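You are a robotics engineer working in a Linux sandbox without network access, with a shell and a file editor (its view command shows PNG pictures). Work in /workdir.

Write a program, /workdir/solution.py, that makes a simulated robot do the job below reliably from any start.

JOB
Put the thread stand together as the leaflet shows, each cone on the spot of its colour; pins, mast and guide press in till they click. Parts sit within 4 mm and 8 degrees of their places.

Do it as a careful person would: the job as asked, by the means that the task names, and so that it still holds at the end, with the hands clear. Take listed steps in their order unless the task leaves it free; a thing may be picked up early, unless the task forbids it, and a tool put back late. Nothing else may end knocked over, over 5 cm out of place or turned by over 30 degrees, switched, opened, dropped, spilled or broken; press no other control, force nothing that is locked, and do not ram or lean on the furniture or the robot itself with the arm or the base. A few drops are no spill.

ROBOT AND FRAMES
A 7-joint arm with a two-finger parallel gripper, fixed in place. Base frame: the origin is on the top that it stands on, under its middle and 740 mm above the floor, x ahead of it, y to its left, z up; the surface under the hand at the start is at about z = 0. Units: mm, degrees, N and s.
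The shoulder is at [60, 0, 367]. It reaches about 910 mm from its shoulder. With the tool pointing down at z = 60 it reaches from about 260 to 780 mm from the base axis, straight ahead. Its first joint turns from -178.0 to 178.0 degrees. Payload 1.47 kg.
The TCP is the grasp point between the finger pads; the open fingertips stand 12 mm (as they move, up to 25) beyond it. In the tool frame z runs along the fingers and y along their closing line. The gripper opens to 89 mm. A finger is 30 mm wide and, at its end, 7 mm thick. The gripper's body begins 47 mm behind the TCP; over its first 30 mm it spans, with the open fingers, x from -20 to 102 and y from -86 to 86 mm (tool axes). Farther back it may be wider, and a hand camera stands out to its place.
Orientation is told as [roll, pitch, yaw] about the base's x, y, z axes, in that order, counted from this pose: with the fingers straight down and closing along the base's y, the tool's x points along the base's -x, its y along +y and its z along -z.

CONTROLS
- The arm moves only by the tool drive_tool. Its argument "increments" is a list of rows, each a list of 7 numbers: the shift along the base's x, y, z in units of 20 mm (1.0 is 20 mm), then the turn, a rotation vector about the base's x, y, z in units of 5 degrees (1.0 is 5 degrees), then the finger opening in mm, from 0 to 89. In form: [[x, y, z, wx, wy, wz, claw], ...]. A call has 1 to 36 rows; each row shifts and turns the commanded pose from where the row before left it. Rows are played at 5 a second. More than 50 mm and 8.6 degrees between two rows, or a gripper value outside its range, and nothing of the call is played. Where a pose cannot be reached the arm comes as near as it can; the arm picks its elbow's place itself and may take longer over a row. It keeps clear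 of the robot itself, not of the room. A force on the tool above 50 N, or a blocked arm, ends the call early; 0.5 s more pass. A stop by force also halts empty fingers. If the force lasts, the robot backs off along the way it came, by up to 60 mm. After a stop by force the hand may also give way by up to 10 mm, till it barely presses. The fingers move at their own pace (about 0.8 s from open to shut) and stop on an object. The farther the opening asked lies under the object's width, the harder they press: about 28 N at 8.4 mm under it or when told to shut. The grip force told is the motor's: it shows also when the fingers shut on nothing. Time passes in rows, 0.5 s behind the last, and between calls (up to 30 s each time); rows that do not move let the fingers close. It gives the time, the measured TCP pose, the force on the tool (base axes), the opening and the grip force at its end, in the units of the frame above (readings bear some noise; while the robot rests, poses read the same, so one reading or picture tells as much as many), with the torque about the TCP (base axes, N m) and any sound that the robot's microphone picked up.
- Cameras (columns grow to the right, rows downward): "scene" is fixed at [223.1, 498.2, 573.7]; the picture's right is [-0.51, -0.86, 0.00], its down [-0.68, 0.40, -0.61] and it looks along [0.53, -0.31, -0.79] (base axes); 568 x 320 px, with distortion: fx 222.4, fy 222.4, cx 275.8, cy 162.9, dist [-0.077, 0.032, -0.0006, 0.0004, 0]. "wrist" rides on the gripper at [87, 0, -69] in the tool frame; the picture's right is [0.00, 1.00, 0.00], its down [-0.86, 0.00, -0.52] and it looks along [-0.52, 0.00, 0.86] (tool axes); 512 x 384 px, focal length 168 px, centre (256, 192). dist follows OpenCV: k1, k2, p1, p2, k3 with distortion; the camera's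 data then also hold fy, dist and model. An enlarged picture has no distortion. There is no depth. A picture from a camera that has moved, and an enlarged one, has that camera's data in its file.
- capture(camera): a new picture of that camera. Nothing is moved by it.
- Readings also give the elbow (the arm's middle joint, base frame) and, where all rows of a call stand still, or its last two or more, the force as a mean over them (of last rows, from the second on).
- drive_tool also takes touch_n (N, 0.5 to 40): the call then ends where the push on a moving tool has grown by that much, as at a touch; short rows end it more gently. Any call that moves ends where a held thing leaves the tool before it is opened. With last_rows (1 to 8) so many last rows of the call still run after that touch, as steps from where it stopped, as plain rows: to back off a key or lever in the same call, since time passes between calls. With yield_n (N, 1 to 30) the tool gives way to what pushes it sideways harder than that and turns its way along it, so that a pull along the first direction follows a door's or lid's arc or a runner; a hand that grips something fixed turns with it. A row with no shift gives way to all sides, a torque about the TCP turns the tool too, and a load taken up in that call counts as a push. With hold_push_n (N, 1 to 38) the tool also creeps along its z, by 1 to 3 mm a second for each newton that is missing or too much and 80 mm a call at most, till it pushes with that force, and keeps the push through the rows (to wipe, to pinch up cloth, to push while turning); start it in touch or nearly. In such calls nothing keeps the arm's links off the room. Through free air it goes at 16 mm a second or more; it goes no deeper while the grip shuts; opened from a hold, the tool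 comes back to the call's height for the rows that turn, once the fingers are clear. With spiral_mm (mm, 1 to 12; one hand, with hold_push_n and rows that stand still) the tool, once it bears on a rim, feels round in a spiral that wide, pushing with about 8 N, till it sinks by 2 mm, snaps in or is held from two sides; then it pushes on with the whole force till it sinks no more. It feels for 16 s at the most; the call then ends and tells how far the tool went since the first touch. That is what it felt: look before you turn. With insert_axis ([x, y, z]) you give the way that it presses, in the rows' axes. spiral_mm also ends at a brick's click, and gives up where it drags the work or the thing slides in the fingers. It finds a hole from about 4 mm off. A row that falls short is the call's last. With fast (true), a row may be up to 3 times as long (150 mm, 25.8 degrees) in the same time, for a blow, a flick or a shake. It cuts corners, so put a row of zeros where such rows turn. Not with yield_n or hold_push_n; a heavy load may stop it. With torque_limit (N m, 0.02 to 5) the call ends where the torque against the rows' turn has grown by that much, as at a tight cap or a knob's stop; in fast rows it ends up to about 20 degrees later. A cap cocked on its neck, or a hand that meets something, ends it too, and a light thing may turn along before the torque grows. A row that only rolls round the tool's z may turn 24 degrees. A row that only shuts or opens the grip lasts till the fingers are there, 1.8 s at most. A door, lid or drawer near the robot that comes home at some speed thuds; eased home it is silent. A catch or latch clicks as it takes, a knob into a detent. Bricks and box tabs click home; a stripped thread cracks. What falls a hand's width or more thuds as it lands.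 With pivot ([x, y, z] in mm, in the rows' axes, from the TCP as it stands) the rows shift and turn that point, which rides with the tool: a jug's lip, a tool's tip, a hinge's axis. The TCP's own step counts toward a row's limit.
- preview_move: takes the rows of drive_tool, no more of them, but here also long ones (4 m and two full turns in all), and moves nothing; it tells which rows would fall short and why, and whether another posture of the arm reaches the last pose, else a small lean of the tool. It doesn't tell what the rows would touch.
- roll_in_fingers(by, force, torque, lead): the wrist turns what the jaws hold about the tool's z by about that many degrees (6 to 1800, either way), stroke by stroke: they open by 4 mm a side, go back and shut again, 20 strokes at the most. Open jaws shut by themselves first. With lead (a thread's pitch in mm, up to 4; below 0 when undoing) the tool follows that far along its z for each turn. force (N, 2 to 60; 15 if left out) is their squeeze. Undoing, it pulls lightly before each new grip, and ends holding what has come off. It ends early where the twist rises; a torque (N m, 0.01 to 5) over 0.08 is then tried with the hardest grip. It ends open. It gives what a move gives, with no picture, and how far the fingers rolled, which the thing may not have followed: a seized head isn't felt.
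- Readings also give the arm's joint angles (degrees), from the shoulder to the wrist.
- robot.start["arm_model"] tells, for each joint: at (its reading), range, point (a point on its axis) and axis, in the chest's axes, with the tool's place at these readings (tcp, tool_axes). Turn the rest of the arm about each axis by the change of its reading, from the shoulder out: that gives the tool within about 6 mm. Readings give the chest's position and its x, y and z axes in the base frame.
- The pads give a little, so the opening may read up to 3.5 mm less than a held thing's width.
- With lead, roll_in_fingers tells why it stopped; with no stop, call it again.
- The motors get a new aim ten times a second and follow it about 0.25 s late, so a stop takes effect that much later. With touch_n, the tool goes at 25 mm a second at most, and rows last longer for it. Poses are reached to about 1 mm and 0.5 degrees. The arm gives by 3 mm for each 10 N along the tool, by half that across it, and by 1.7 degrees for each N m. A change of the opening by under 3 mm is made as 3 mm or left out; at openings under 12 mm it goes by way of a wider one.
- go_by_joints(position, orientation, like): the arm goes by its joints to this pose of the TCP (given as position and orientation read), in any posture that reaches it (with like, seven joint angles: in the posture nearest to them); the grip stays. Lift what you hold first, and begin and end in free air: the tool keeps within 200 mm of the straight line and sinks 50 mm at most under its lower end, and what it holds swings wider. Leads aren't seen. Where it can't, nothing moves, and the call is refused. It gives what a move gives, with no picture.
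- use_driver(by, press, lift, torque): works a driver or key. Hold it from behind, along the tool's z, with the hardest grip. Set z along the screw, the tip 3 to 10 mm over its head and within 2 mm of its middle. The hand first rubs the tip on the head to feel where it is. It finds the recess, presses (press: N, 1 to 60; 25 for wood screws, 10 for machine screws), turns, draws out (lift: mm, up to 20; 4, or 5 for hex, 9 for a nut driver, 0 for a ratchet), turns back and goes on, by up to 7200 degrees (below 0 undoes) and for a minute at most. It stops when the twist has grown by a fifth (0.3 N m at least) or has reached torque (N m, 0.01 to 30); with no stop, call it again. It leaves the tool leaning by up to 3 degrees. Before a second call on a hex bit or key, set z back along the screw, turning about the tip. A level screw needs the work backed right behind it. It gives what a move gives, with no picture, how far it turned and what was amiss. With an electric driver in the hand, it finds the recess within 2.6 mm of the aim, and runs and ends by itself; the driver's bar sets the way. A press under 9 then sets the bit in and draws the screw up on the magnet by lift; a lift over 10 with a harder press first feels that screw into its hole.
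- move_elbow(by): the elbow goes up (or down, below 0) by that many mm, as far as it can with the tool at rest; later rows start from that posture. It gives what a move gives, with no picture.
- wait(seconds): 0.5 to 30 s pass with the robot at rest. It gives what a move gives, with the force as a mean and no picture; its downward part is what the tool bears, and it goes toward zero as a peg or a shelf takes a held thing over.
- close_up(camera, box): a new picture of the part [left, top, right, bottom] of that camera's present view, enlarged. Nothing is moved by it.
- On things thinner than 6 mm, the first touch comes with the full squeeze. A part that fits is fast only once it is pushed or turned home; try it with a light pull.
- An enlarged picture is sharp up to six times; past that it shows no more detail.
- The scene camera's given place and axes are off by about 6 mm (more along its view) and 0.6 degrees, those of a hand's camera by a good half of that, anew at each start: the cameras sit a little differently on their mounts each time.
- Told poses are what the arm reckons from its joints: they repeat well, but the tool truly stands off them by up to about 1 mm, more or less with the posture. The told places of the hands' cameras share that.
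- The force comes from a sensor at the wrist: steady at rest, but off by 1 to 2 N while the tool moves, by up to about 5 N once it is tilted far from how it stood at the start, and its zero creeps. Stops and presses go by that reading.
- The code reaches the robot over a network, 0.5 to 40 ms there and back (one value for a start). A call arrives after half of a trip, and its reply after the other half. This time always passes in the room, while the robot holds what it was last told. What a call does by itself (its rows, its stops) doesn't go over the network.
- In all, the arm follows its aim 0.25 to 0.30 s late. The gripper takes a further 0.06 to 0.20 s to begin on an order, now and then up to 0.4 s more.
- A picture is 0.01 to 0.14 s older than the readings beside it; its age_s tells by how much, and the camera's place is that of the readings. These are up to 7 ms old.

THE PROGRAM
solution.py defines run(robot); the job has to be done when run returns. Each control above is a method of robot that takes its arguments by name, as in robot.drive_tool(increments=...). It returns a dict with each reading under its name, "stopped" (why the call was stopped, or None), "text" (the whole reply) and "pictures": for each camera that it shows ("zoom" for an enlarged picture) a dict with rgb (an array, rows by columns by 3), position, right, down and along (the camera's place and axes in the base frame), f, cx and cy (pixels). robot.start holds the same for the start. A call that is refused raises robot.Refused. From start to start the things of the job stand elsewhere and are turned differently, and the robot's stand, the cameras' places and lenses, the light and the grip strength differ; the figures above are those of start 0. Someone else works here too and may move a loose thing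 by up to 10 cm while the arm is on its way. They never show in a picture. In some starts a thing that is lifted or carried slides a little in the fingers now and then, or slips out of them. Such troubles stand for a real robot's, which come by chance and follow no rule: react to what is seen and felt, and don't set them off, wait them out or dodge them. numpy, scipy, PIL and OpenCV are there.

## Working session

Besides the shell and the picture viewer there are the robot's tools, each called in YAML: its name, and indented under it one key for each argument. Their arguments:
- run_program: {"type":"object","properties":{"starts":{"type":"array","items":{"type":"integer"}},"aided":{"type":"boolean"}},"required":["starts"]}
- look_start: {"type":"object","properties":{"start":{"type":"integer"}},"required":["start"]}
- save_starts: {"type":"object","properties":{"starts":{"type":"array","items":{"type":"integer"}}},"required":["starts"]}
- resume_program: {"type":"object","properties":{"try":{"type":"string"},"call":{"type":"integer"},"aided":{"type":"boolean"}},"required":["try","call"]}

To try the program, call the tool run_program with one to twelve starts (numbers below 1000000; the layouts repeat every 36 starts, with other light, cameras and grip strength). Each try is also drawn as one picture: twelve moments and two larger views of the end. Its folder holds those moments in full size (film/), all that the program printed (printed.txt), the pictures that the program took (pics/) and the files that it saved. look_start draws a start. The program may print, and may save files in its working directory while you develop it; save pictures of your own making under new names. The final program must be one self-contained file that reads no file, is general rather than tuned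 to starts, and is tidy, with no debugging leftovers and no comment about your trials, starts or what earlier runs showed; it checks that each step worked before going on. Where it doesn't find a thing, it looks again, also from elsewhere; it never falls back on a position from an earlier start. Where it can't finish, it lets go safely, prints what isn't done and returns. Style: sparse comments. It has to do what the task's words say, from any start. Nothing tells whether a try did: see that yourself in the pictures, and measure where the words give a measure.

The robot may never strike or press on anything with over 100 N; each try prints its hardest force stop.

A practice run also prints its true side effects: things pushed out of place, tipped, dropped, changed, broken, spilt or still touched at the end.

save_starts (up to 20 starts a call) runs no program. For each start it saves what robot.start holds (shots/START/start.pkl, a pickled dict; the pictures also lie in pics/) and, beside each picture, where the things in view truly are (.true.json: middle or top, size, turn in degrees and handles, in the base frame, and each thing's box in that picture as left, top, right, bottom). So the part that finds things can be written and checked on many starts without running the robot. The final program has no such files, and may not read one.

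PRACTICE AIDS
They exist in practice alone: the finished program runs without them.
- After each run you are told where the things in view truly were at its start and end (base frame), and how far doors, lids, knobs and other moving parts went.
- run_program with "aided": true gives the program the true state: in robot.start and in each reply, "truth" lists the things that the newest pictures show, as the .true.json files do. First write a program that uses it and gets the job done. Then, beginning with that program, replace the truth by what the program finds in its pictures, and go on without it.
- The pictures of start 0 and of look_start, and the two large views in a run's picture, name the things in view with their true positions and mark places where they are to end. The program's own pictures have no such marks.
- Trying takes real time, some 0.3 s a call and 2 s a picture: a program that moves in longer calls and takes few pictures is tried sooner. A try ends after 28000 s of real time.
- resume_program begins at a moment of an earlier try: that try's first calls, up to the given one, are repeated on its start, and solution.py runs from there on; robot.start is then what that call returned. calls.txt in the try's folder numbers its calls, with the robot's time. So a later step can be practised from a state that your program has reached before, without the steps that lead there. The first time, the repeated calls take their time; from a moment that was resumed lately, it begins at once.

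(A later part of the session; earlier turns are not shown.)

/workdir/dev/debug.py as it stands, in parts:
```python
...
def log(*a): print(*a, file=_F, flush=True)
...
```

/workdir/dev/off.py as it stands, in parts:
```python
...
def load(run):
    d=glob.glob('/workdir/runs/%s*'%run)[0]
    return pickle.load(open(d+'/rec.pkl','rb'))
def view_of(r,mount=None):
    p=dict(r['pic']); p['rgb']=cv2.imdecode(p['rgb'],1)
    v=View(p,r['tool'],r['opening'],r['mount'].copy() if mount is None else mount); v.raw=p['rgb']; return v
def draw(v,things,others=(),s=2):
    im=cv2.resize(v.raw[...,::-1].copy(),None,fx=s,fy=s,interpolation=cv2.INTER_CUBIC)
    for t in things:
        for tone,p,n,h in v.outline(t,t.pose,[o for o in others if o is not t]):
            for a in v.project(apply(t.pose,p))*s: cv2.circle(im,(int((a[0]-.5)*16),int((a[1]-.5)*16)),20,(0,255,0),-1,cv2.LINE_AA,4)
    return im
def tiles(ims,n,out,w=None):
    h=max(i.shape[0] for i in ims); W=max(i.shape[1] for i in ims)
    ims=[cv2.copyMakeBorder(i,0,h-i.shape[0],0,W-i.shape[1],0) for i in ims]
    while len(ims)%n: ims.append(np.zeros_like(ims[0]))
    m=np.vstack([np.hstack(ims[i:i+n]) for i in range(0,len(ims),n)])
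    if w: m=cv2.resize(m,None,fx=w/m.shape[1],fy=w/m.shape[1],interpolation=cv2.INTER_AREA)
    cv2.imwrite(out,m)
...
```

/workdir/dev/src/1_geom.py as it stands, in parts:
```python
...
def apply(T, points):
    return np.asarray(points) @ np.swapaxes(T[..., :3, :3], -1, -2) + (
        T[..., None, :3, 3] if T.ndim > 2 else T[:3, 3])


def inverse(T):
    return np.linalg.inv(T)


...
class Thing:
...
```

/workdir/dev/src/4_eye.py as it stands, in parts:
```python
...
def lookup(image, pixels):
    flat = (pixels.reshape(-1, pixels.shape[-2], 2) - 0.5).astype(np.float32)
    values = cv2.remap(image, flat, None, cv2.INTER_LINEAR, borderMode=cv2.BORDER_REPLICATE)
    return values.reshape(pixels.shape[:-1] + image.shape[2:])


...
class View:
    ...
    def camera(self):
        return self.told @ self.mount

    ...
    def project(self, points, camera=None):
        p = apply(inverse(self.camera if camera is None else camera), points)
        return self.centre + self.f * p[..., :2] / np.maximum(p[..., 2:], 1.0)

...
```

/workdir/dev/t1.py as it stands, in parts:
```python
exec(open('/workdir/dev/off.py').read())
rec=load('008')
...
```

```bash
cd /workdir; grep -v '^   #' runs/009_start3/log.txt | cut -c1-170 | head -150
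```

```text
missing []
> calibrate call 71
> install pin 64.0 call 85
> take pin 12.5 call 85
 fit v39 pin seen 0.57 at [203.3, 198.0, 56.5] moved [0.3, -0.0, 0.0] [0.0, 0.0, 0.0] err [0.3, -0.0, -0.5] tilt 0 dyaw 
 fit v40 pin seen 0.41 at [203.5, 198.1, 56.5] moved [0.2, 0.2, 0.0] [0.0, 0.0, 0.0] err [0.5, 0.1, -0.5] tilt 0 dyaw 
!  take Lost pin
!  install Lost pin
RECOVER pin Lost ['pin']
> install pin 64.0 call 120
> take pin 12.5 call 120
 fit v53 pin seen 0.61 at [203.4, 198.0, 56.5] moved [0.4, 0.0, 0.0] [0.0, 0.0, 0.0] err [0.4, 0.0, -0.5] tilt 0 dyaw 
 fit v54 pin seen 0.47 at [203.5, 197.9, 56.5] moved [0.1, -0.1, 0.0] [0.0, 0.0, 0.0] err [0.5, -0.1, -0.5] tilt 0 dyaw 
!  take Lost pin
!  install Lost pin
RECOVER pin Lost ['pin']
> install pin 64.0 call 155
> take pin 12.5 call 155
 fit v67 pin seen 0.59 at [203.5, 198.2, 56.5] moved [0.5, 0.2, 0.0] [0.0, 0.0, 0.0] err [0.5, 0.2, -0.5] tilt 0 dyaw 
 fit v68 pin seen 0.46 at [203.6, 197.9, 56.5] moved [0.1, -0.3, 0.0] [0.0, 0.0, 0.0] err [0.6, -0.1, -0.5] tilt 0 dyaw 
!  take Lost pin
!  install Lost pin
RECOVER pin Lost ['pin']
> install pin -64.0 call 190
> take pin 12.5 call 190
 fit v81 pin seen 0.54 at [245.0, 154.8, 56.5] moved [1.0, 0.8, 0.0] [0.0, 0.0, 0.0] err [1.0, 0.8, -0.5] tilt 0 dyaw 
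 fit v82 pin seen 0.58 at [245.3, 154.4, 56.5] moved [0.3, -0.4, 0.0] [0.0, 0.0, 0.0] err [1.3, 0.4, -0.5] tilt 0 dyaw 
> put call 207
 fit v83 base seen 1.00 at [358.9, -141.3, 21.2] moved [-0.2, -0.1, -0.0] [0.0, 0.0, 0.1] err [0.9, 0.7, 10.2] tilt 0 dyaw -0.2
 fit v84 pin seen 0.58 at [405.8, -99.2, 108.0] moved [-2.1, -0.5, -0.1] [-0.2, 0.7, 0.0] err [-1.2, -0.2, 0.0] tilt 0 dyaw 
 fit v85 base seen 0.99 at [359.1, -141.6, 21.2] moved [0.2, -0.3, 0.0] [0.0, 0.0, 0.0] err [1.1, 0.4, 10.2] tilt 0 dyaw -0.2
 fit v86 pin seen 0.72 at [407.0, -98.8, 76.8] moved [0.0, -0.1, -0.4] [-0.0, -0.0, 0.0] err [-1.0, 0.2, -0.2] tilt 1 dyaw 
> lower pin 8.7 call 224
> push 14 12 call 224
< push 12.5
< lower True
> release call 239
> press pin call 241
 fit v87 base seen 1.00 at [359.0, -141.4, 21.2] moved [-0.1, 0.2, 0.0] [0.0, 0.0, -0.0] err [1.0, 0.6, 10.2] tilt 0 dyaw -0.2
> push 12 48 call 247
< push 13.1
< press True
 fit v88 base seen 1.00 at [359.0, -141.4, 21.2] moved [-0.1, 0.0, 0.0] [0.0, 0.0, -0.0] err [1.0, 0.6, 10.2] tilt 0 dyaw -0.2
> install mast 0 call 261
> take mast 12.5 call 261
 fit v89 mast seen 0.87 at [285.5, 110.8, 110.5] moved [-0.5, -0.2, 0.0] [0.0, 0.0, 1.0] err [-0.5, -0.2, -0.5] tilt 0 dyaw 1.0
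 fit v90 mast seen 0.53 at [285.2, 110.5, 110.5] moved [-0.3, -0.4, 0.0] [0.0, 0.0, -0.2] err [-0.8, -0.5, -0.5] tilt 0 dyaw 0.8
> put call 278
 fit v91 base seen 1.00 at [358.5, -141.3, 21.2] moved [-0.5, 0.1, 0.0] [0.0, 0.0, -0.0] err [0.5, 0.7, 10.2] tilt 0 dyaw -0.2
 fit v92 mast seen 0.96 at [358.5, -141.6, 162.4] moved [0.5, -0.3, -0.3] [-0.1, -0.1, 0.0] err [-0.5, 0.4, 0.4] tilt 0 dyaw -0.4
 fit v93 base seen 1.00 at [359.0, -141.0, 21.2] moved [0.6, 0.3, 0.0] [0.0, 0.0, 0.0] err [1.0, 1.0, 10.2] tilt 0 dyaw -0.2
 fit v94 mast seen 0.98 at [359.2, -141.3, 130.6] moved [0.2, 0.1, 0.0] [0.1, 0.0, 0.0] err [0.2, 0.7, 0.6] tilt 0 dyaw -0.4
> lower mast 8.7 call 295
> push 14 12 call 295
< push 0.3
> push 7.80175689245964 12 call 306
< push 12.799999999999999
< lower True
> release call 315
> press mast call 317
 fit v95 base seen 1.00 at [358.6, -140.8, 21.2] moved [-0.4, 0.3, 0.0] [0.0, 0.0, 0.0] err [0.6, 1.2, 10.2] tilt 0 dyaw -0.2
> push 12 48 call 323
< push 27.1
< press True
 fit v96 base seen 1.00 at [358.8, -141.2, 21.2] moved [0.2, -0.4, 0.0] [0.0, 0.0, -0.0] err [0.8, 0.8, 10.2] tilt 0 dyaw -0.2
> install holder 64.0 call 343
> take holder 83.0 call 343
 fit v97 holder seen 0.87 at [263.1, -24.1, 22.5] moved [0.1, -0.1, 0.0] [0.0, 0.0, 0.0] err [0.1, -0.1, -0.5] tilt 0 dyaw 
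 fit v98 holder seen 0.85 at [263.1, -24.1, 22.5] moved [-0.0, 0.0, 0.0] [0.0, 0.0, 0.0] err [0.1, -0.1, -0.5] tilt 0 dyaw 
> put call 360
 fit v99 base seen 0.97 at [358.9, -141.0, 21.2] moved [0.1, 0.2, 0.0] [0.0, 0.0, -0.0] err [0.9, 1.0, 10.2] tilt 0 dyaw -0.3
 fit v100 holder seen 0.72 at [311.4, -183.5, 165.8] moved [0.1, 0.5, -0.5] [0.5, -0.1, -0.0] err [1.4, 1.5, -0.2] tilt 0 dyaw 
 fit v101 base seen 0.96 at [359.4, -141.0, 21.2] moved [0.5, 0.0, 0.0] [0.0, 0.0, -0.0] err [1.4, 1.0, 10.2] tilt 0 dyaw -0.3
 fit v102 holder seen 0.81 at [311.5, -181.3, 132.9] moved [0.5, 2.3, -2.0] [0.2, -0.0, 0.0] err [1.5, 3.7, -2.1] tilt 1 dyaw 
> lower holder 21.2 call 376
> push 10.140742232147243 6 call 377
< push 10.6
< lower True
> release call 386
 fit v103 base seen 0.95 at [359.0, -141.2, 21.2] moved [-0.4, -0.3, 0.0] [0.0, 0.0, 0.1] err [1.0, 0.8, 10.2] tilt 0 dyaw -0.2
> install holder -64.0 call 390
> take holder 83.0 call 390
 fit v104 holder seen 0.89 at [361.5, 35.0, 22.5] moved [-0.5, 0.0, 0.0] [0.0, 0.0, 0.0] err [-0.5, 0.0, -0.5] tilt 0 dyaw 
 fit v105 holder seen 0.85 at [361.5, 34.9, 22.5] moved [-0.0, -0.1, 0.0] [0.0, 0.0, 0.0] err [-0.5, -0.1, -0.5] tilt 0 dyaw 
> put call 407
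 fit v106 base seen 0.98 at [358.8, -141.1, 21.2] moved [-0.2, 0.1, 0.0] [0.0, 0.0, 0.0] err [0.8, 0.9, 10.2] tilt 0 dyaw -0.2
 fit v107 holder seen 0.80 at [403.6, -98.5, 164.5] moved [-3.0, -0.1, -1.8] [-0.0, 0.5, 0.0] err [-2.4, 0.5, -2.5] tilt 0 dyaw 
 fit v108 base seen 0.96 at [358.6, -141.2, 21.2] moved [-0.2, -0.1, 0.0] [0.0, 0.0, -0.0] err [0.6, 0.8, 10.2] tilt 0 dyaw -0.2
 fit v109 holder seen 0.81 at [406.8, -98.5, 134.7] moved [-0.5, -0.1, -0.3] [-0.0, 0.5, 0.0] err [-3.2, 0.5, -2.3] tilt 0 dyaw 
> lower holder 21.2 call 422
> push 14 6 call 423
< push 7.1
> push 14 6 call 433
< push 4.0
> push 14 6 call 448
< push 0.7
> push 9.658959697803244 6 call 462
< push 6.3
< lower True
> release call 469
 fit v110 base seen 0.95 at [358.7, -141.2, 21.2] moved [0.1, 0.0, 0.0] [0.0, 0.0, -0.0] err [0.7, 0.8, 10.2] tilt 0 dyaw -0.2
> install red 64.0 call 473
> take red 79.0 call 473
 fit v111 red seen 0.66 at [474.4, -2.2, 50.0] moved [0.4, 0.8, 0.0] [0.0, 0.0, 0.0] err [0.4, 0.8, 0.0] tilt 0 dyaw 
 fit v112 red seen 0.64 at [474.5, -2.0, 50.0] moved [0.1, 0.2, 0.0] [0.0, 0.0, 0.0] err [0.5, 1.0, 0.0] tilt 0 dyaw 
> put call 486
 fit v113 base seen 0.97 at [359.2, -140.9, 21.2] moved [0.5, 0.3, 0.0] [0.0, 0.0, -0.1] err [1.2, 1.1, 10.2] tilt 0 dyaw -0.3
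 fit v114 red seen 0.59 at [311.4, -183.7, 194.3] moved [0.2, 0.9, -0.5] [0.3, -0.1, 0.0] err [0.4, 1.3, 0.3] tilt 0 dyaw 
 fit v115 base seen 0.97 at [359.1, -141.3, 21.2] moved [-0.1, -0.4, 0.0] [0.0, 0.0, 0.0] err [1.1, 0.7, 10.2] tilt 0 dyaw -0.3
 fit v116 red seen 0.50 at [311.4, -185.3, 163.5] moved [-0.1, -0.5, 1.9] [1.2, -0.2, 0.0] err [0.4, -0.3, 1.5] tilt 0 dyaw 
> lower red 25.0 call 502
> push 14 6 call 503
< push 8.200000000000001
< lower True
> release call 509
 fit v117 base seen 0.91 at [359.3, -141.2, 21.2] moved [0.2, 0.1, 0.0] [0.0, 0.0, -0.0] err [1.3, 0.8, 10.2] tilt 0 dyaw -0.3
> install blue -64.0 call 513
> take blue 79.0 call 513
 fit v118 blue seen 0.70 at [526.8, -151.5, 50.0] moved [0.8, -0.5, 0.0] [0.0, 0.0, 0.0] err [0.8, -0.5, 0.0] tilt 0 dyaw 
 fit v119 blue seen 0.68 at [526.8, -151.6, 50.0] moved [0.1, -0.1, 0.0] [0.0, 0.0, 0.0] err [0.8, -0.6, 0.0] tilt 0 dyaw 
> put call 527
 fit v120 base seen 0.99 at [358.9, -141.6, 21.2] moved [-0.4, -0.3, 0.0] [0.0, 0.0, 0.0] err [0.9, 0.4, 10.2] tilt 0 dyaw -0.3
 fit v121 blue seen 0.74 at [407.2, -100.3, 194.6] moved [-0.4, -1.5, 0.2] [-0.3, 0.1, 0.0] err [0.2, -0.3, 0.6] tilt 1 dyaw 
 fit v122 base seen 1.00 at [359.0, -141.6, 21.2] moved [0.1, -0.0, 0.0] [0.0, 0.0, -0.0] err [1.0, 0.4, 10.2] tilt 0 dyaw -0.3
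 fit v123 blue seen 0.73 at [406.7, -99.6, 162.3] moved [0.1, -0.0, 0.1] [-0.0, 0.0, -0.0] err [0.7, -0.6, 0.3] tilt 0 dyaw 
> lower blue 25.0 call 541
> push 9.318182194185653 6 call 542
< push 6.6
< lower True
> release call 548
 fit v124 base seen 0.99 at [359.1, -141.4, 21.2] moved [0.1, 0.2, 0.0] [0.0, 0.0, 0.0] err [1.1, 0.6, 10.2] tilt 0 dyaw -0.3
> install guide 0 call 552
> take guide 12.0 call 552
 fit v125 guide seen 0.74 at [668.2, -124.0, 11.0] moved [0.2, 1.0, 0.0] [0.0, 0.0, 0.6] err [0.2, 1.0, 0.0] tilt 0 dyaw 0.6
 fit v126 guide seen 0.74 at [668.5, -124.3, 11.0] moved [0.3, -0.3, 0.0] [0.0, 0.0, -0.0] err [0.5, 0.7, 0.0] tilt 0 dyaw 0.6
> put call 565
 fit v127 base seen 0.99 at [359.0, -140.9, 21.2] moved [-0.2, 0.5, 0.0] [0.0, 0.0, 0.0] err [1.0, 1.1, 10.2] tilt 0 dyaw -0.2
 fit v128 guide seen 0.57 at [358.6, -142.2, 262.6] moved [-1.2, -1.0, -0.1] [-0.7, 0.8, 0.1] err [-0.4, -0.2, -1.4] tilt 0 dyaw 0.6
 fit v129 base seen 1.00 at [359.1, -141.3, 21.2] moved [0.1, -0.4, 0.0] [0.0, 0.0, -0.0] err [1.1, 0.7, 10.2] tilt 0 dyaw -0.2
 fit v130 guide seen 0.59 at [359.0, -141.7, 231.0] moved [0.0, -0.2, -0.5] [-0.1, 0.1, -0.0] err [-1.0, -0.7, -2.0] tilt 2 dyaw 0.5
> lower guide 200.0 call 578
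> push 14 12 call 578
< push 13.4
> push 13.373765399391289 12 call 593
< push 12.6
< lower False
 fit v131 guide seen 0.61 at [360.3, -140.7, 226.8] moved [-0.1, 0.0, 0.5] [-0.0, 0.0, 0.1] err [-0.7, -0.7, -1.2] tilt 1 dyaw 0.0
> lower guide 200.0 call 606
> push 14 12 call 606
< push 12.3
```

View /workdir/runs/009_start3/film.png

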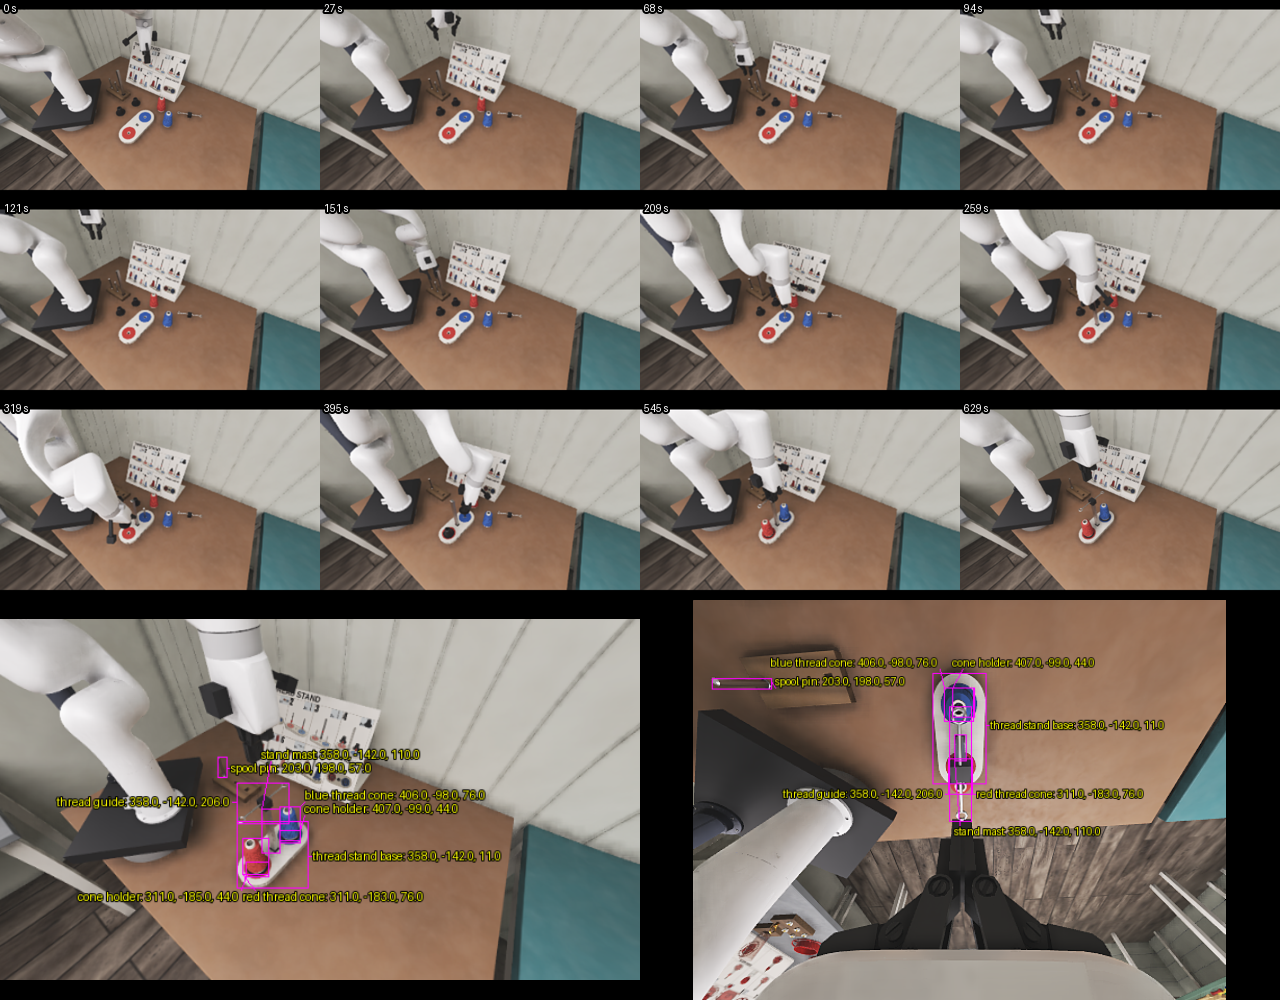

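```bash
cd /workdir; grep -v '^   #' runs/009_start3/log.txt | cut -c1-170 | sed -n 150,200p; cat > dev/show.py <<'E'
exec(open('/workdir/dev/off.py').read())
rec=load(sys.argv[1]); ims=[]
for a in sys.argv[3:]:
    r=rec[int(a.rstrip('r'))]; v=view_of(r)
    im=draw(v,[] if a.endswith('r') else [Thing(c['kind'],c['pose']) for c in r['calls'][-1:]],[Thing(k,p) for c in r['calls'][-1:] for k,p in c['others']])
    cv2.putText(im,a,(5,30),0,1,(0,255,255),2); ims.append(im)
tiles(ims,int(sys.argv[2]),'dev/a.png',1600)
E
python3 dev/show.py 009 2 39 40 84 86
```

```text
< push 12.3
> push 14 12 call 618
< push 12.7
< lower False
 fit v132 guide seen 0.61 at [358.6, -140.7, 225.4] moved [-0.0, 0.1, -0.4] [-0.1, 0.1, 0.1] err [-0.4, -0.7, -1.6] tilt 1 dyaw 0.6
> lower guide 200.0 call 630
> push 14 12 call 630
< push 0.10000000000000003
> push 7.058822950648903 12 call 641
< push 12.8
< lower True
> release call 654
> press guide call 656
 fit v133 base seen 1.00 at [359.0, -141.0, 21.2] moved [-0.1, 0.3, 0.0] [0.0, 0.0, 0.0] err [1.0, 1.0, 10.2] tilt 0 dyaw -0.2
> push 12 48 call 662
< push 23.5
< press True
 fit v134 base seen 1.00 at [359.0, -141.2, 21.2] moved [0.1, -0.1, 0.0] [0.0, 0.0, 0.0] err [1.0, 0.8, 10.2] tilt 0 dyaw -0.2
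mount [-1.06, 0.21, 5.06] [-0.35, -0.14, -0.08]
```

View /workdir/dev/a.png

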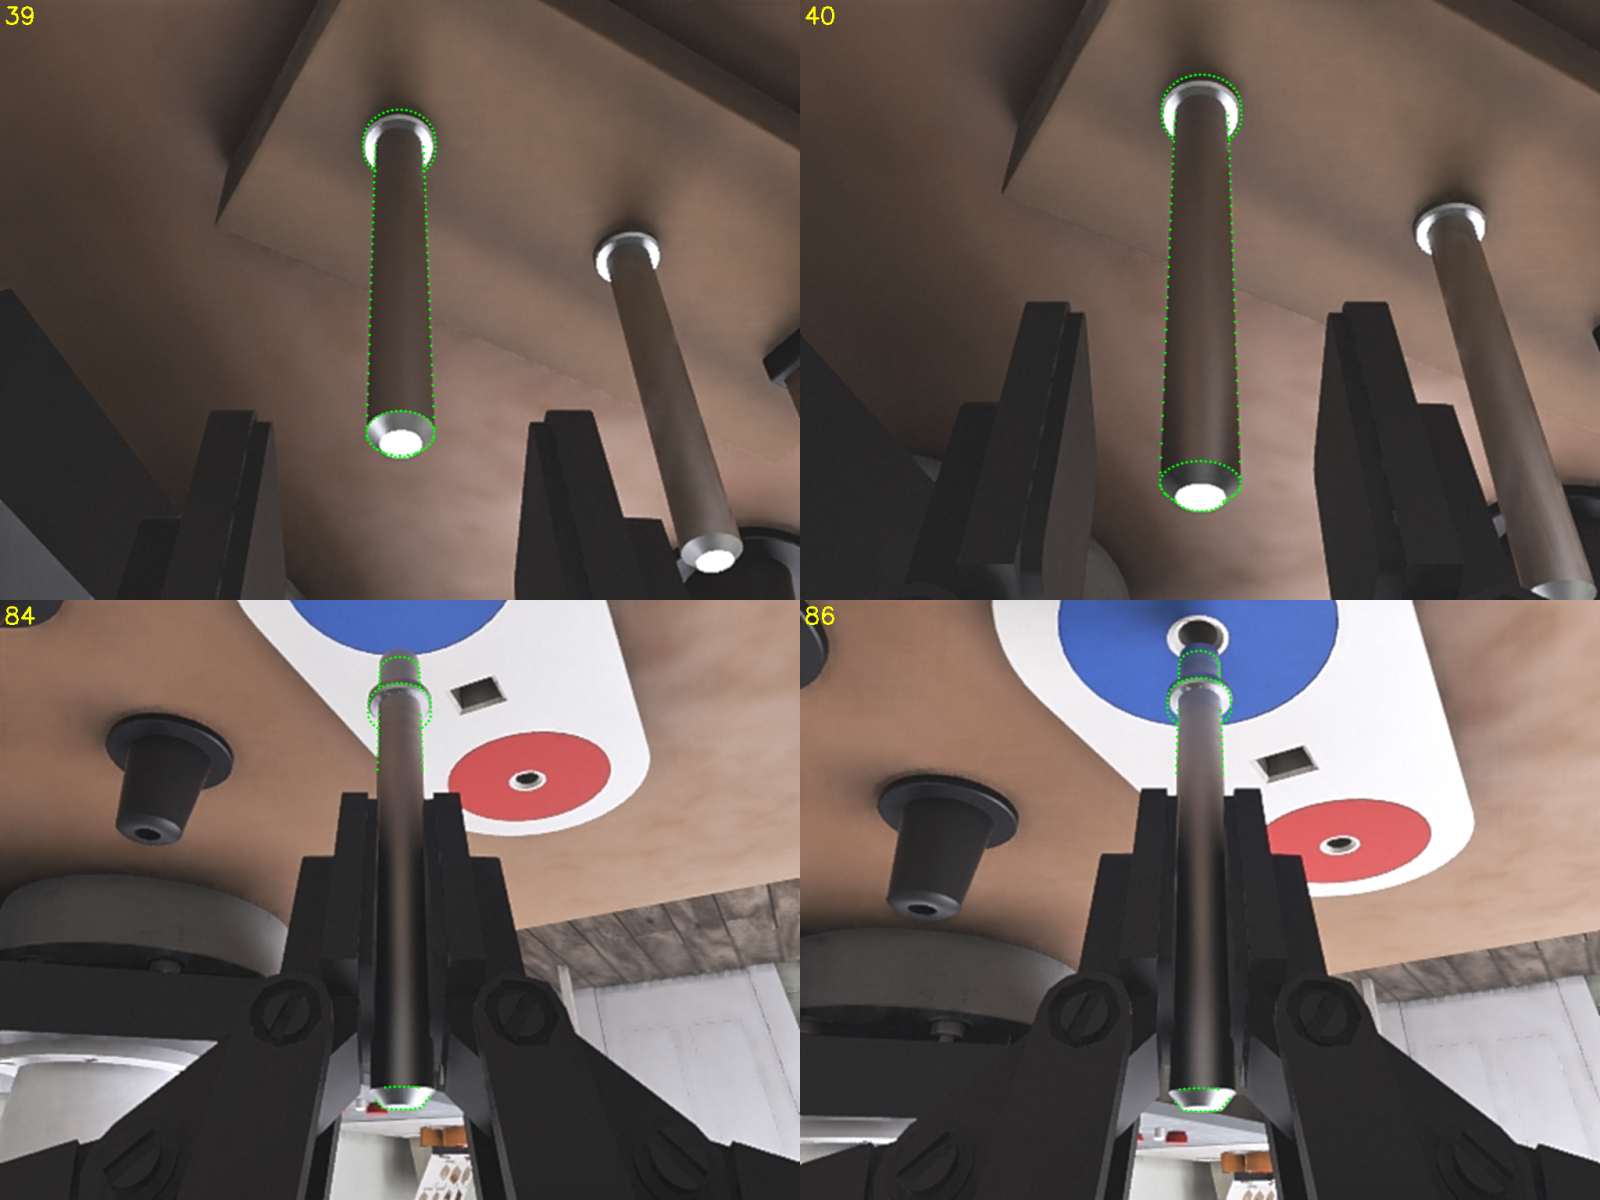

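```bash
cd /workdir; python3 dev/show.py 009 3 89 90 94 98 102 109 119 123 116; cp dev/a.png dev/b.png;  python3 dev/show.py 009 2 125 126 130 133
```

```text
(no output)
```

View /workdir/dev/b.png

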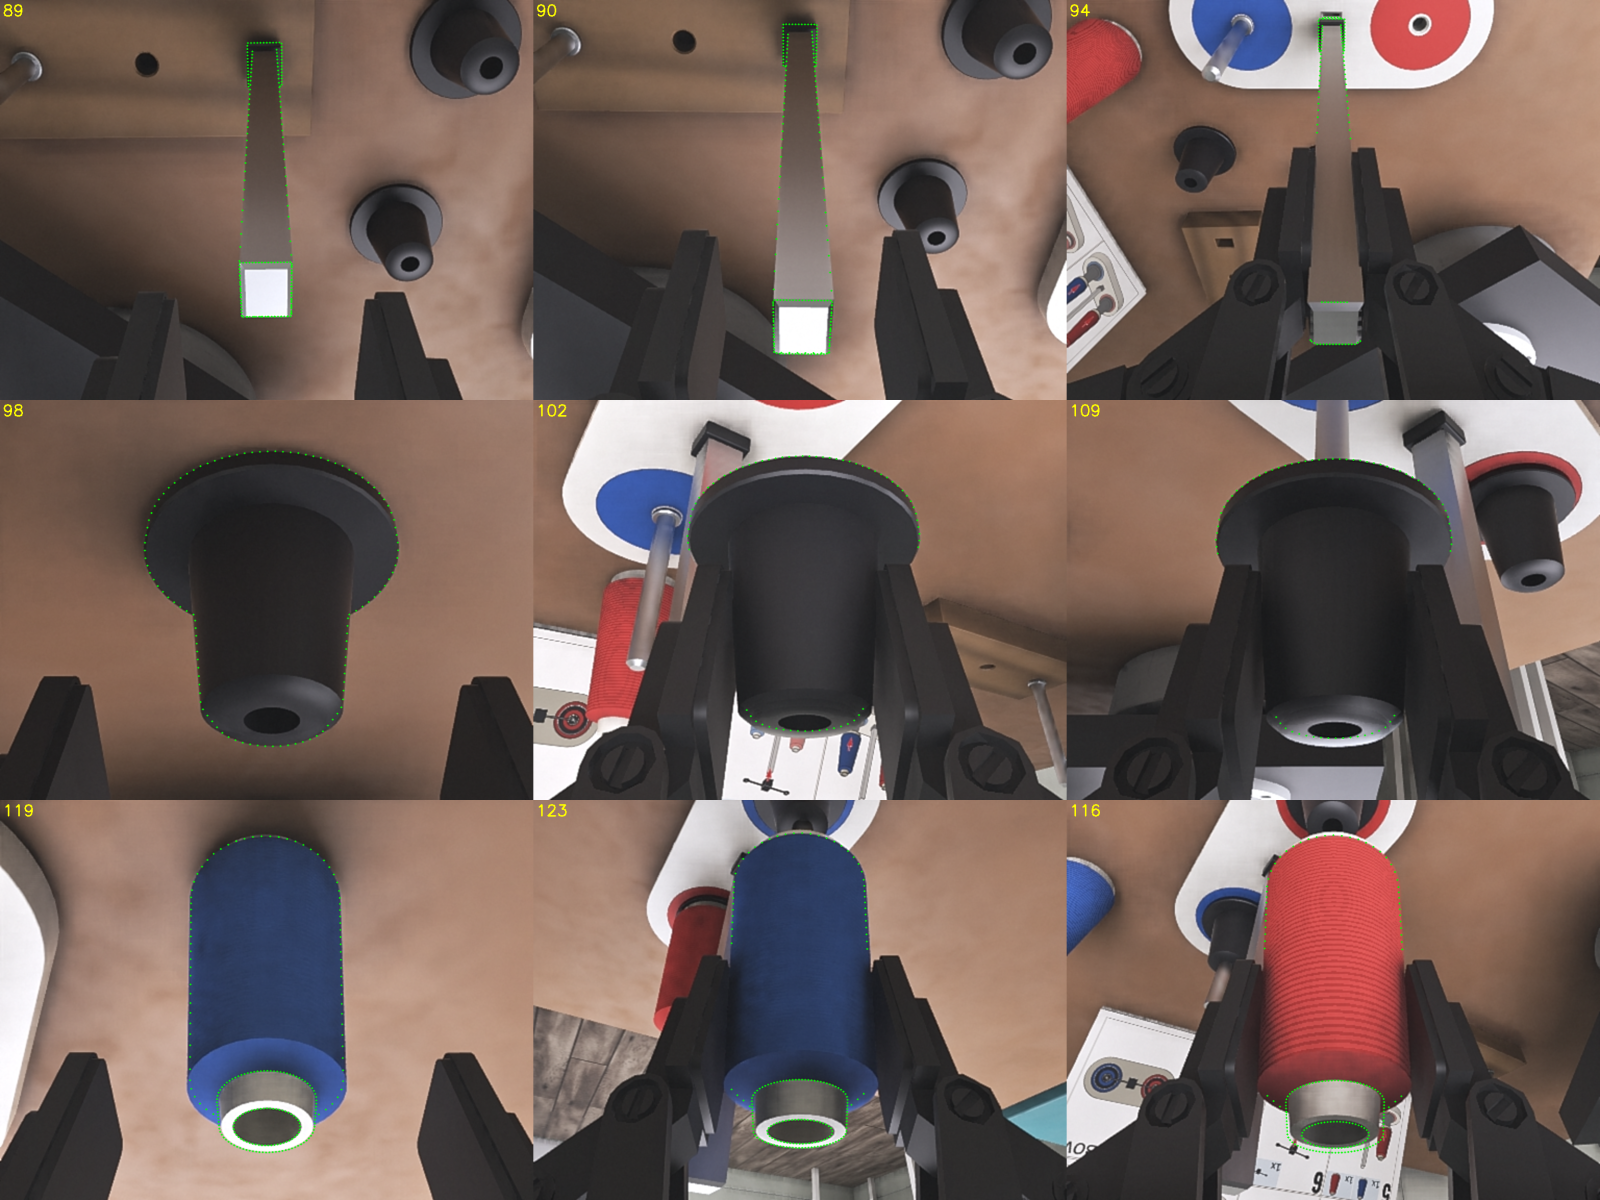

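View /workdir/dev/a.png

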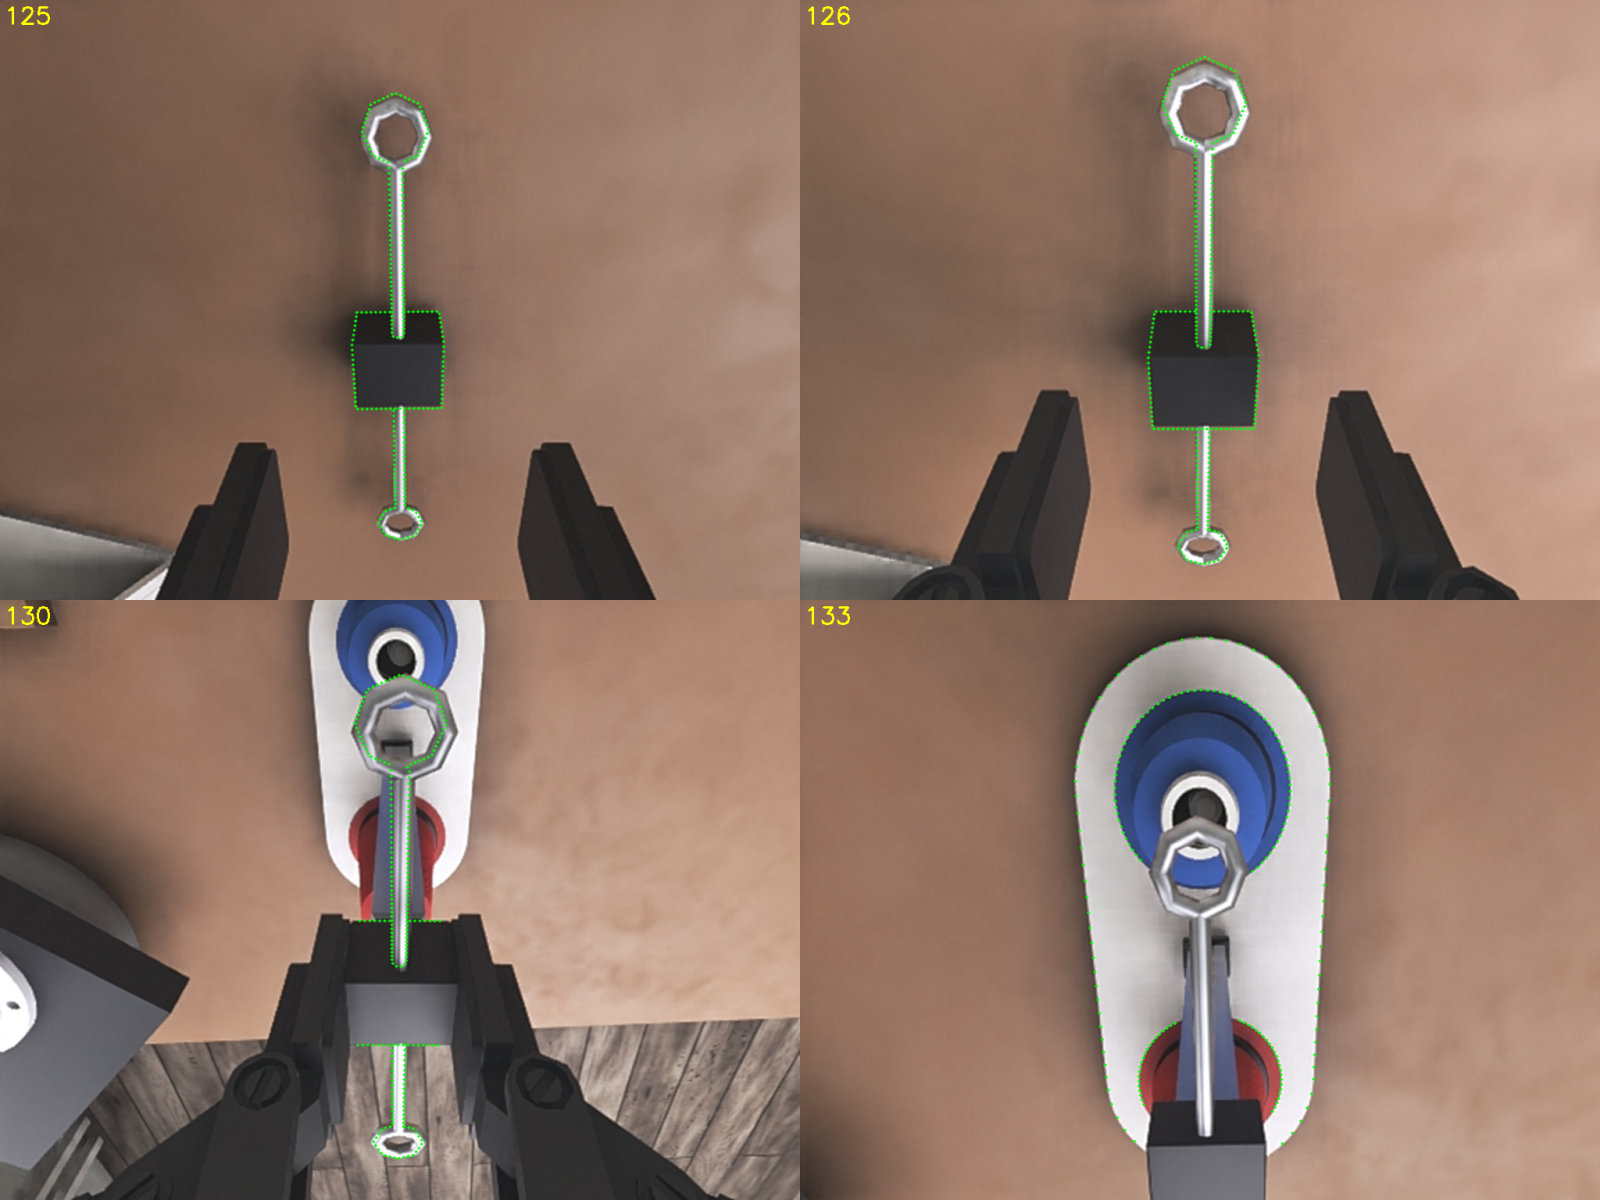

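```bash
cd /workdir; cat > dev/hough.py <<'E'
exec(open('/workdir/dev/off.py').read())
rec=load('009')
def scan(ids,rs,zs):
    out=np.zeros((len(zs),len(rs)))
    for i in ids:
        r=rec[i]; v=view_of(r); T=r['calls'][-1]['pose']
        eye=apply(inverse(T),v.camera[:3,3]); a0=np.arctan2(eye[1],eye[0]); a=a0+np.linspace(-1.5,1.5,40)
        L=np.log(v.rgb+15)
        for k,z in enumerate(zs):
            P=np.stack([rs[:,None]*np.cos(a),rs[:,None]*np.sin(a),np.full((len(rs),len(a)),z)],-1)
            at=v.project(apply(T,P)); t=np.gradient(at,axis=1); n=t[...,::-1]*(1,-1); n/=np.linalg.norm(n,axis=-1,keepdims=True)
            g=np.linalg.norm(lookup(L,at+.6*n)-lookup(L,at-.6*n),axis=-1)
            out[k]+=np.sqrt(g).mean(1)
    out/=len(ids)
    pk=(out==ndimage.maximum_filter(out,9))
    return sorted([(round(out[k,j],2),round(rs[j],1),round(zs[k],1)) for k,j in zip(*np.nonzero(pk))],reverse=True)[:9]
f=lambda L:[tuple(map(float,x)) for x in L]
print('pin',f(scan([39,40,81,82],np.arange(2,10,.1),np.arange(8,100,.2))))
print('pin held',f(scan([84,86],np.arange(2,10,.1),np.arange(-8,30,.2))))
print('holder',f(scan([97,98,104,105],np.arange(3,32,.1),np.arange(-3,50,.2))))
print('cone',f(scan([111,112,118,119],np.arange(5,30,.1),np.arange(80,104,.2))))
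print('cone',f(scan([111,112,118,119],np.arange(15,30,.1),np.arange(-3,15,.2))))
print('cone held',f(scan([114,121,123],np.arange(15,30,.1),np.arange(-3,15,.2))))
E
python3 dev/hough.py; ls runs/007_start33/pics | wc -l; grep -n "call 578" -A28 runs/009_start3/log.txt | cut -c1-110 | sed -n 1,32p
```

```text
pin [(0.83, 7.2, 14.4), (0.73, 3.2, 95.0), (0.72, 4.8, 15.8), (0.59, 5.1, 93.0), (0.56, 3.8, 10.4), (0.44, 7.1, 19.0), (0.42, 5.1, 19.2), (0.36, 2.1, 98.0), (0.27, 5.1, 89.2)]
pin held [(0.58, 7.8, 13.4), (0.56, 4.7, -1.8), (0.54, 6.9, 12.4), (0.52, 7.6, 11.4), (0.5, 2.1, 9.2), (0.49, 5.0, 14.0), (0.47, 6.0, -8.0), (0.47, 3.1, 10.2), (0.47, 2.7, 8.2)]
holder [(0.78, 5.4, 45.0), (0.55, 29.0, 0.2), (0.5, 29.1, 4.0), (0.48, 14.0, 43.0), (0.38, 19.1, 4.8), (0.26, 3.0, 49.0), (0.25, 9.2, 48.0), (0.23, 10.6, 49.0), (0.23, 4.8, 49.8)]
cone [(0.99, 7.8, 100.0), (0.68, 11.6, 92.8), (0.62, 10.7, 100.0), (0.48, 19.7, 90.0), (0.33, 6.7, 87.2), (0.28, 20.5, 81.8), (0.28, 20.5, 80.6), (0.28, 20.3, 83.6), (0.28, 20.1, 85.4)]
cone [(0.49, 27.6, 7.6), (0.15, 23.3, 14.8), (0.15, 23.2, 13.2), (0.15, 21.4, 11.0), (0.15, 18.7, 1.0), (0.15, 18.5, 13.6), (0.15, 17.5, 11.8), (0.15, 17.4, 13.8), (0.15, 17.1, 8.6)]
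cone held [(0.68, 27.7, 7.8), (0.27, 27.1, -1.6), (0.25, 29.1, -2.2), (0.15, 16.4, 14.8), (0.15, 15.5, 11.2), (0.15, 15.4, 14.8), (0.15, 15.4, 13.4), (0.15, 15.3, 8.2), (0.15, 15.2, 6.8)]
60
449:> lower guide 200.0 call 578
450:> push 14 12 call 578
451-   #580 drive 1 [359.8, -140.7, 244.6] F [0.0, 0.4, 0.2] w 26.0 28.2 
452-   #581 drive 1 [359.6, -140.5, 243.3] F [-0.2, 0.4, 0.4] w 26.0 28.0 
453-   #582 drive 1 [360.0, -140.4, 241.6] F [0.0, 0.6, 0.4] w 26.0 27.9 
454-   #583 drive 1 [359.8, -140.8, 240.2] F [0.0, 0.5, 0.5] w 26.0 27.9 
455-   #584 drive 1 [360.0, -140.6, 237.8] F [-0.1, 0.5, 0.4] w 26.0 27.6 
456-   #585 drive 1 [359.8, -140.6, 237.1] F [-0.2, 0.2, 1.0] w 26.0 28.0 
457-   #586 drive 1 [359.8, -140.8, 236.9] F [-0.7, 0.1, 3.0] w 26.0 28.1 
458-   #587 drive 1 [360.0, -140.8, 236.8] F [-3.6, -1.1, 8.2] w 26.0 27.2 
459-   #588 drive 1 [359.6, -141.4, 236.1] F [-2.1, -0.3, 8.0] w 26.0 28.3 
460-   #589 drive 1 [359.7, -141.4, 236.0] F [-4.6, -0.5, 10.5] w 26.0 28.0 
461-   #590 drive 1 [359.6, -141.4, 236.0] F [-3.9, -3.3, 11.3] w 26.0 28.4 
462-   #591 drive 1 [359.6, -141.4, 236.0] F [-4.1, -2.9, 11.5] w 26.0 28.3 
463-   #592 drive 1 [359.6, -141.4, 236.0] F [-4.9, -2.6, 13.8] w 26.0 27.8 
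464-   #593 drive 1 [359.1, -140.9, 236.0] F [-1.2, -1.6, 1.7] w 26.0 27.6 
465-< push 13.4
466-> push 13.373765399391289 12 call 593
467-   #595 drive 1 [359.1, -140.9, 236.0] F [-1.7, -2.4, 3.2] w 26.0 27.7 
468-   #596 drive 1 [359.2, -141.0, 236.0] F [-3.9, -1.7, 7.9] w 26.0 28.8 
469-   #597 drive 1 [359.3, -141.0, 236.0] F [-5.3, -1.2, 10.4] w 26.0 27.7 
470-   #598 drive 1 [359.3, -141.1, 235.9] F [-6.1, -0.6, 12.7] w 26.0 27.7 
471-   #599 drive 1 [359.2, -141.3, 235.7] F [-4.9, -1.3, 13.2] w 26.0 27.6 
472-   #600 drive 1 [359.2, -141.4, 235.7] F [-4.7, -1.2, 13.3] w 26.0 28.3 
473-   #601 drive 1 [359.1, -141.3, 235.7] F [-4.3, -2.5, 14.6] w 26.0 28.1 
474-   #602 drive 1 [359.0, -140.7, 236.0] F [-1.4, -1.7, 2.0] w 26.0 28.2 
475-< push 12.6
476-< lower False
477-   #603 drive 3 [361.4, -139.8, 244.2] F [0.0, 0.3, 0.4] w 26.0 28.0 
478- fit v131 guide seen 0.61 at [360.3, -140.7, 226.8] moved [-0.1, 0.0, 0.5] [-0.0, 0.0, 0.1] err [-0.7, -0.
```

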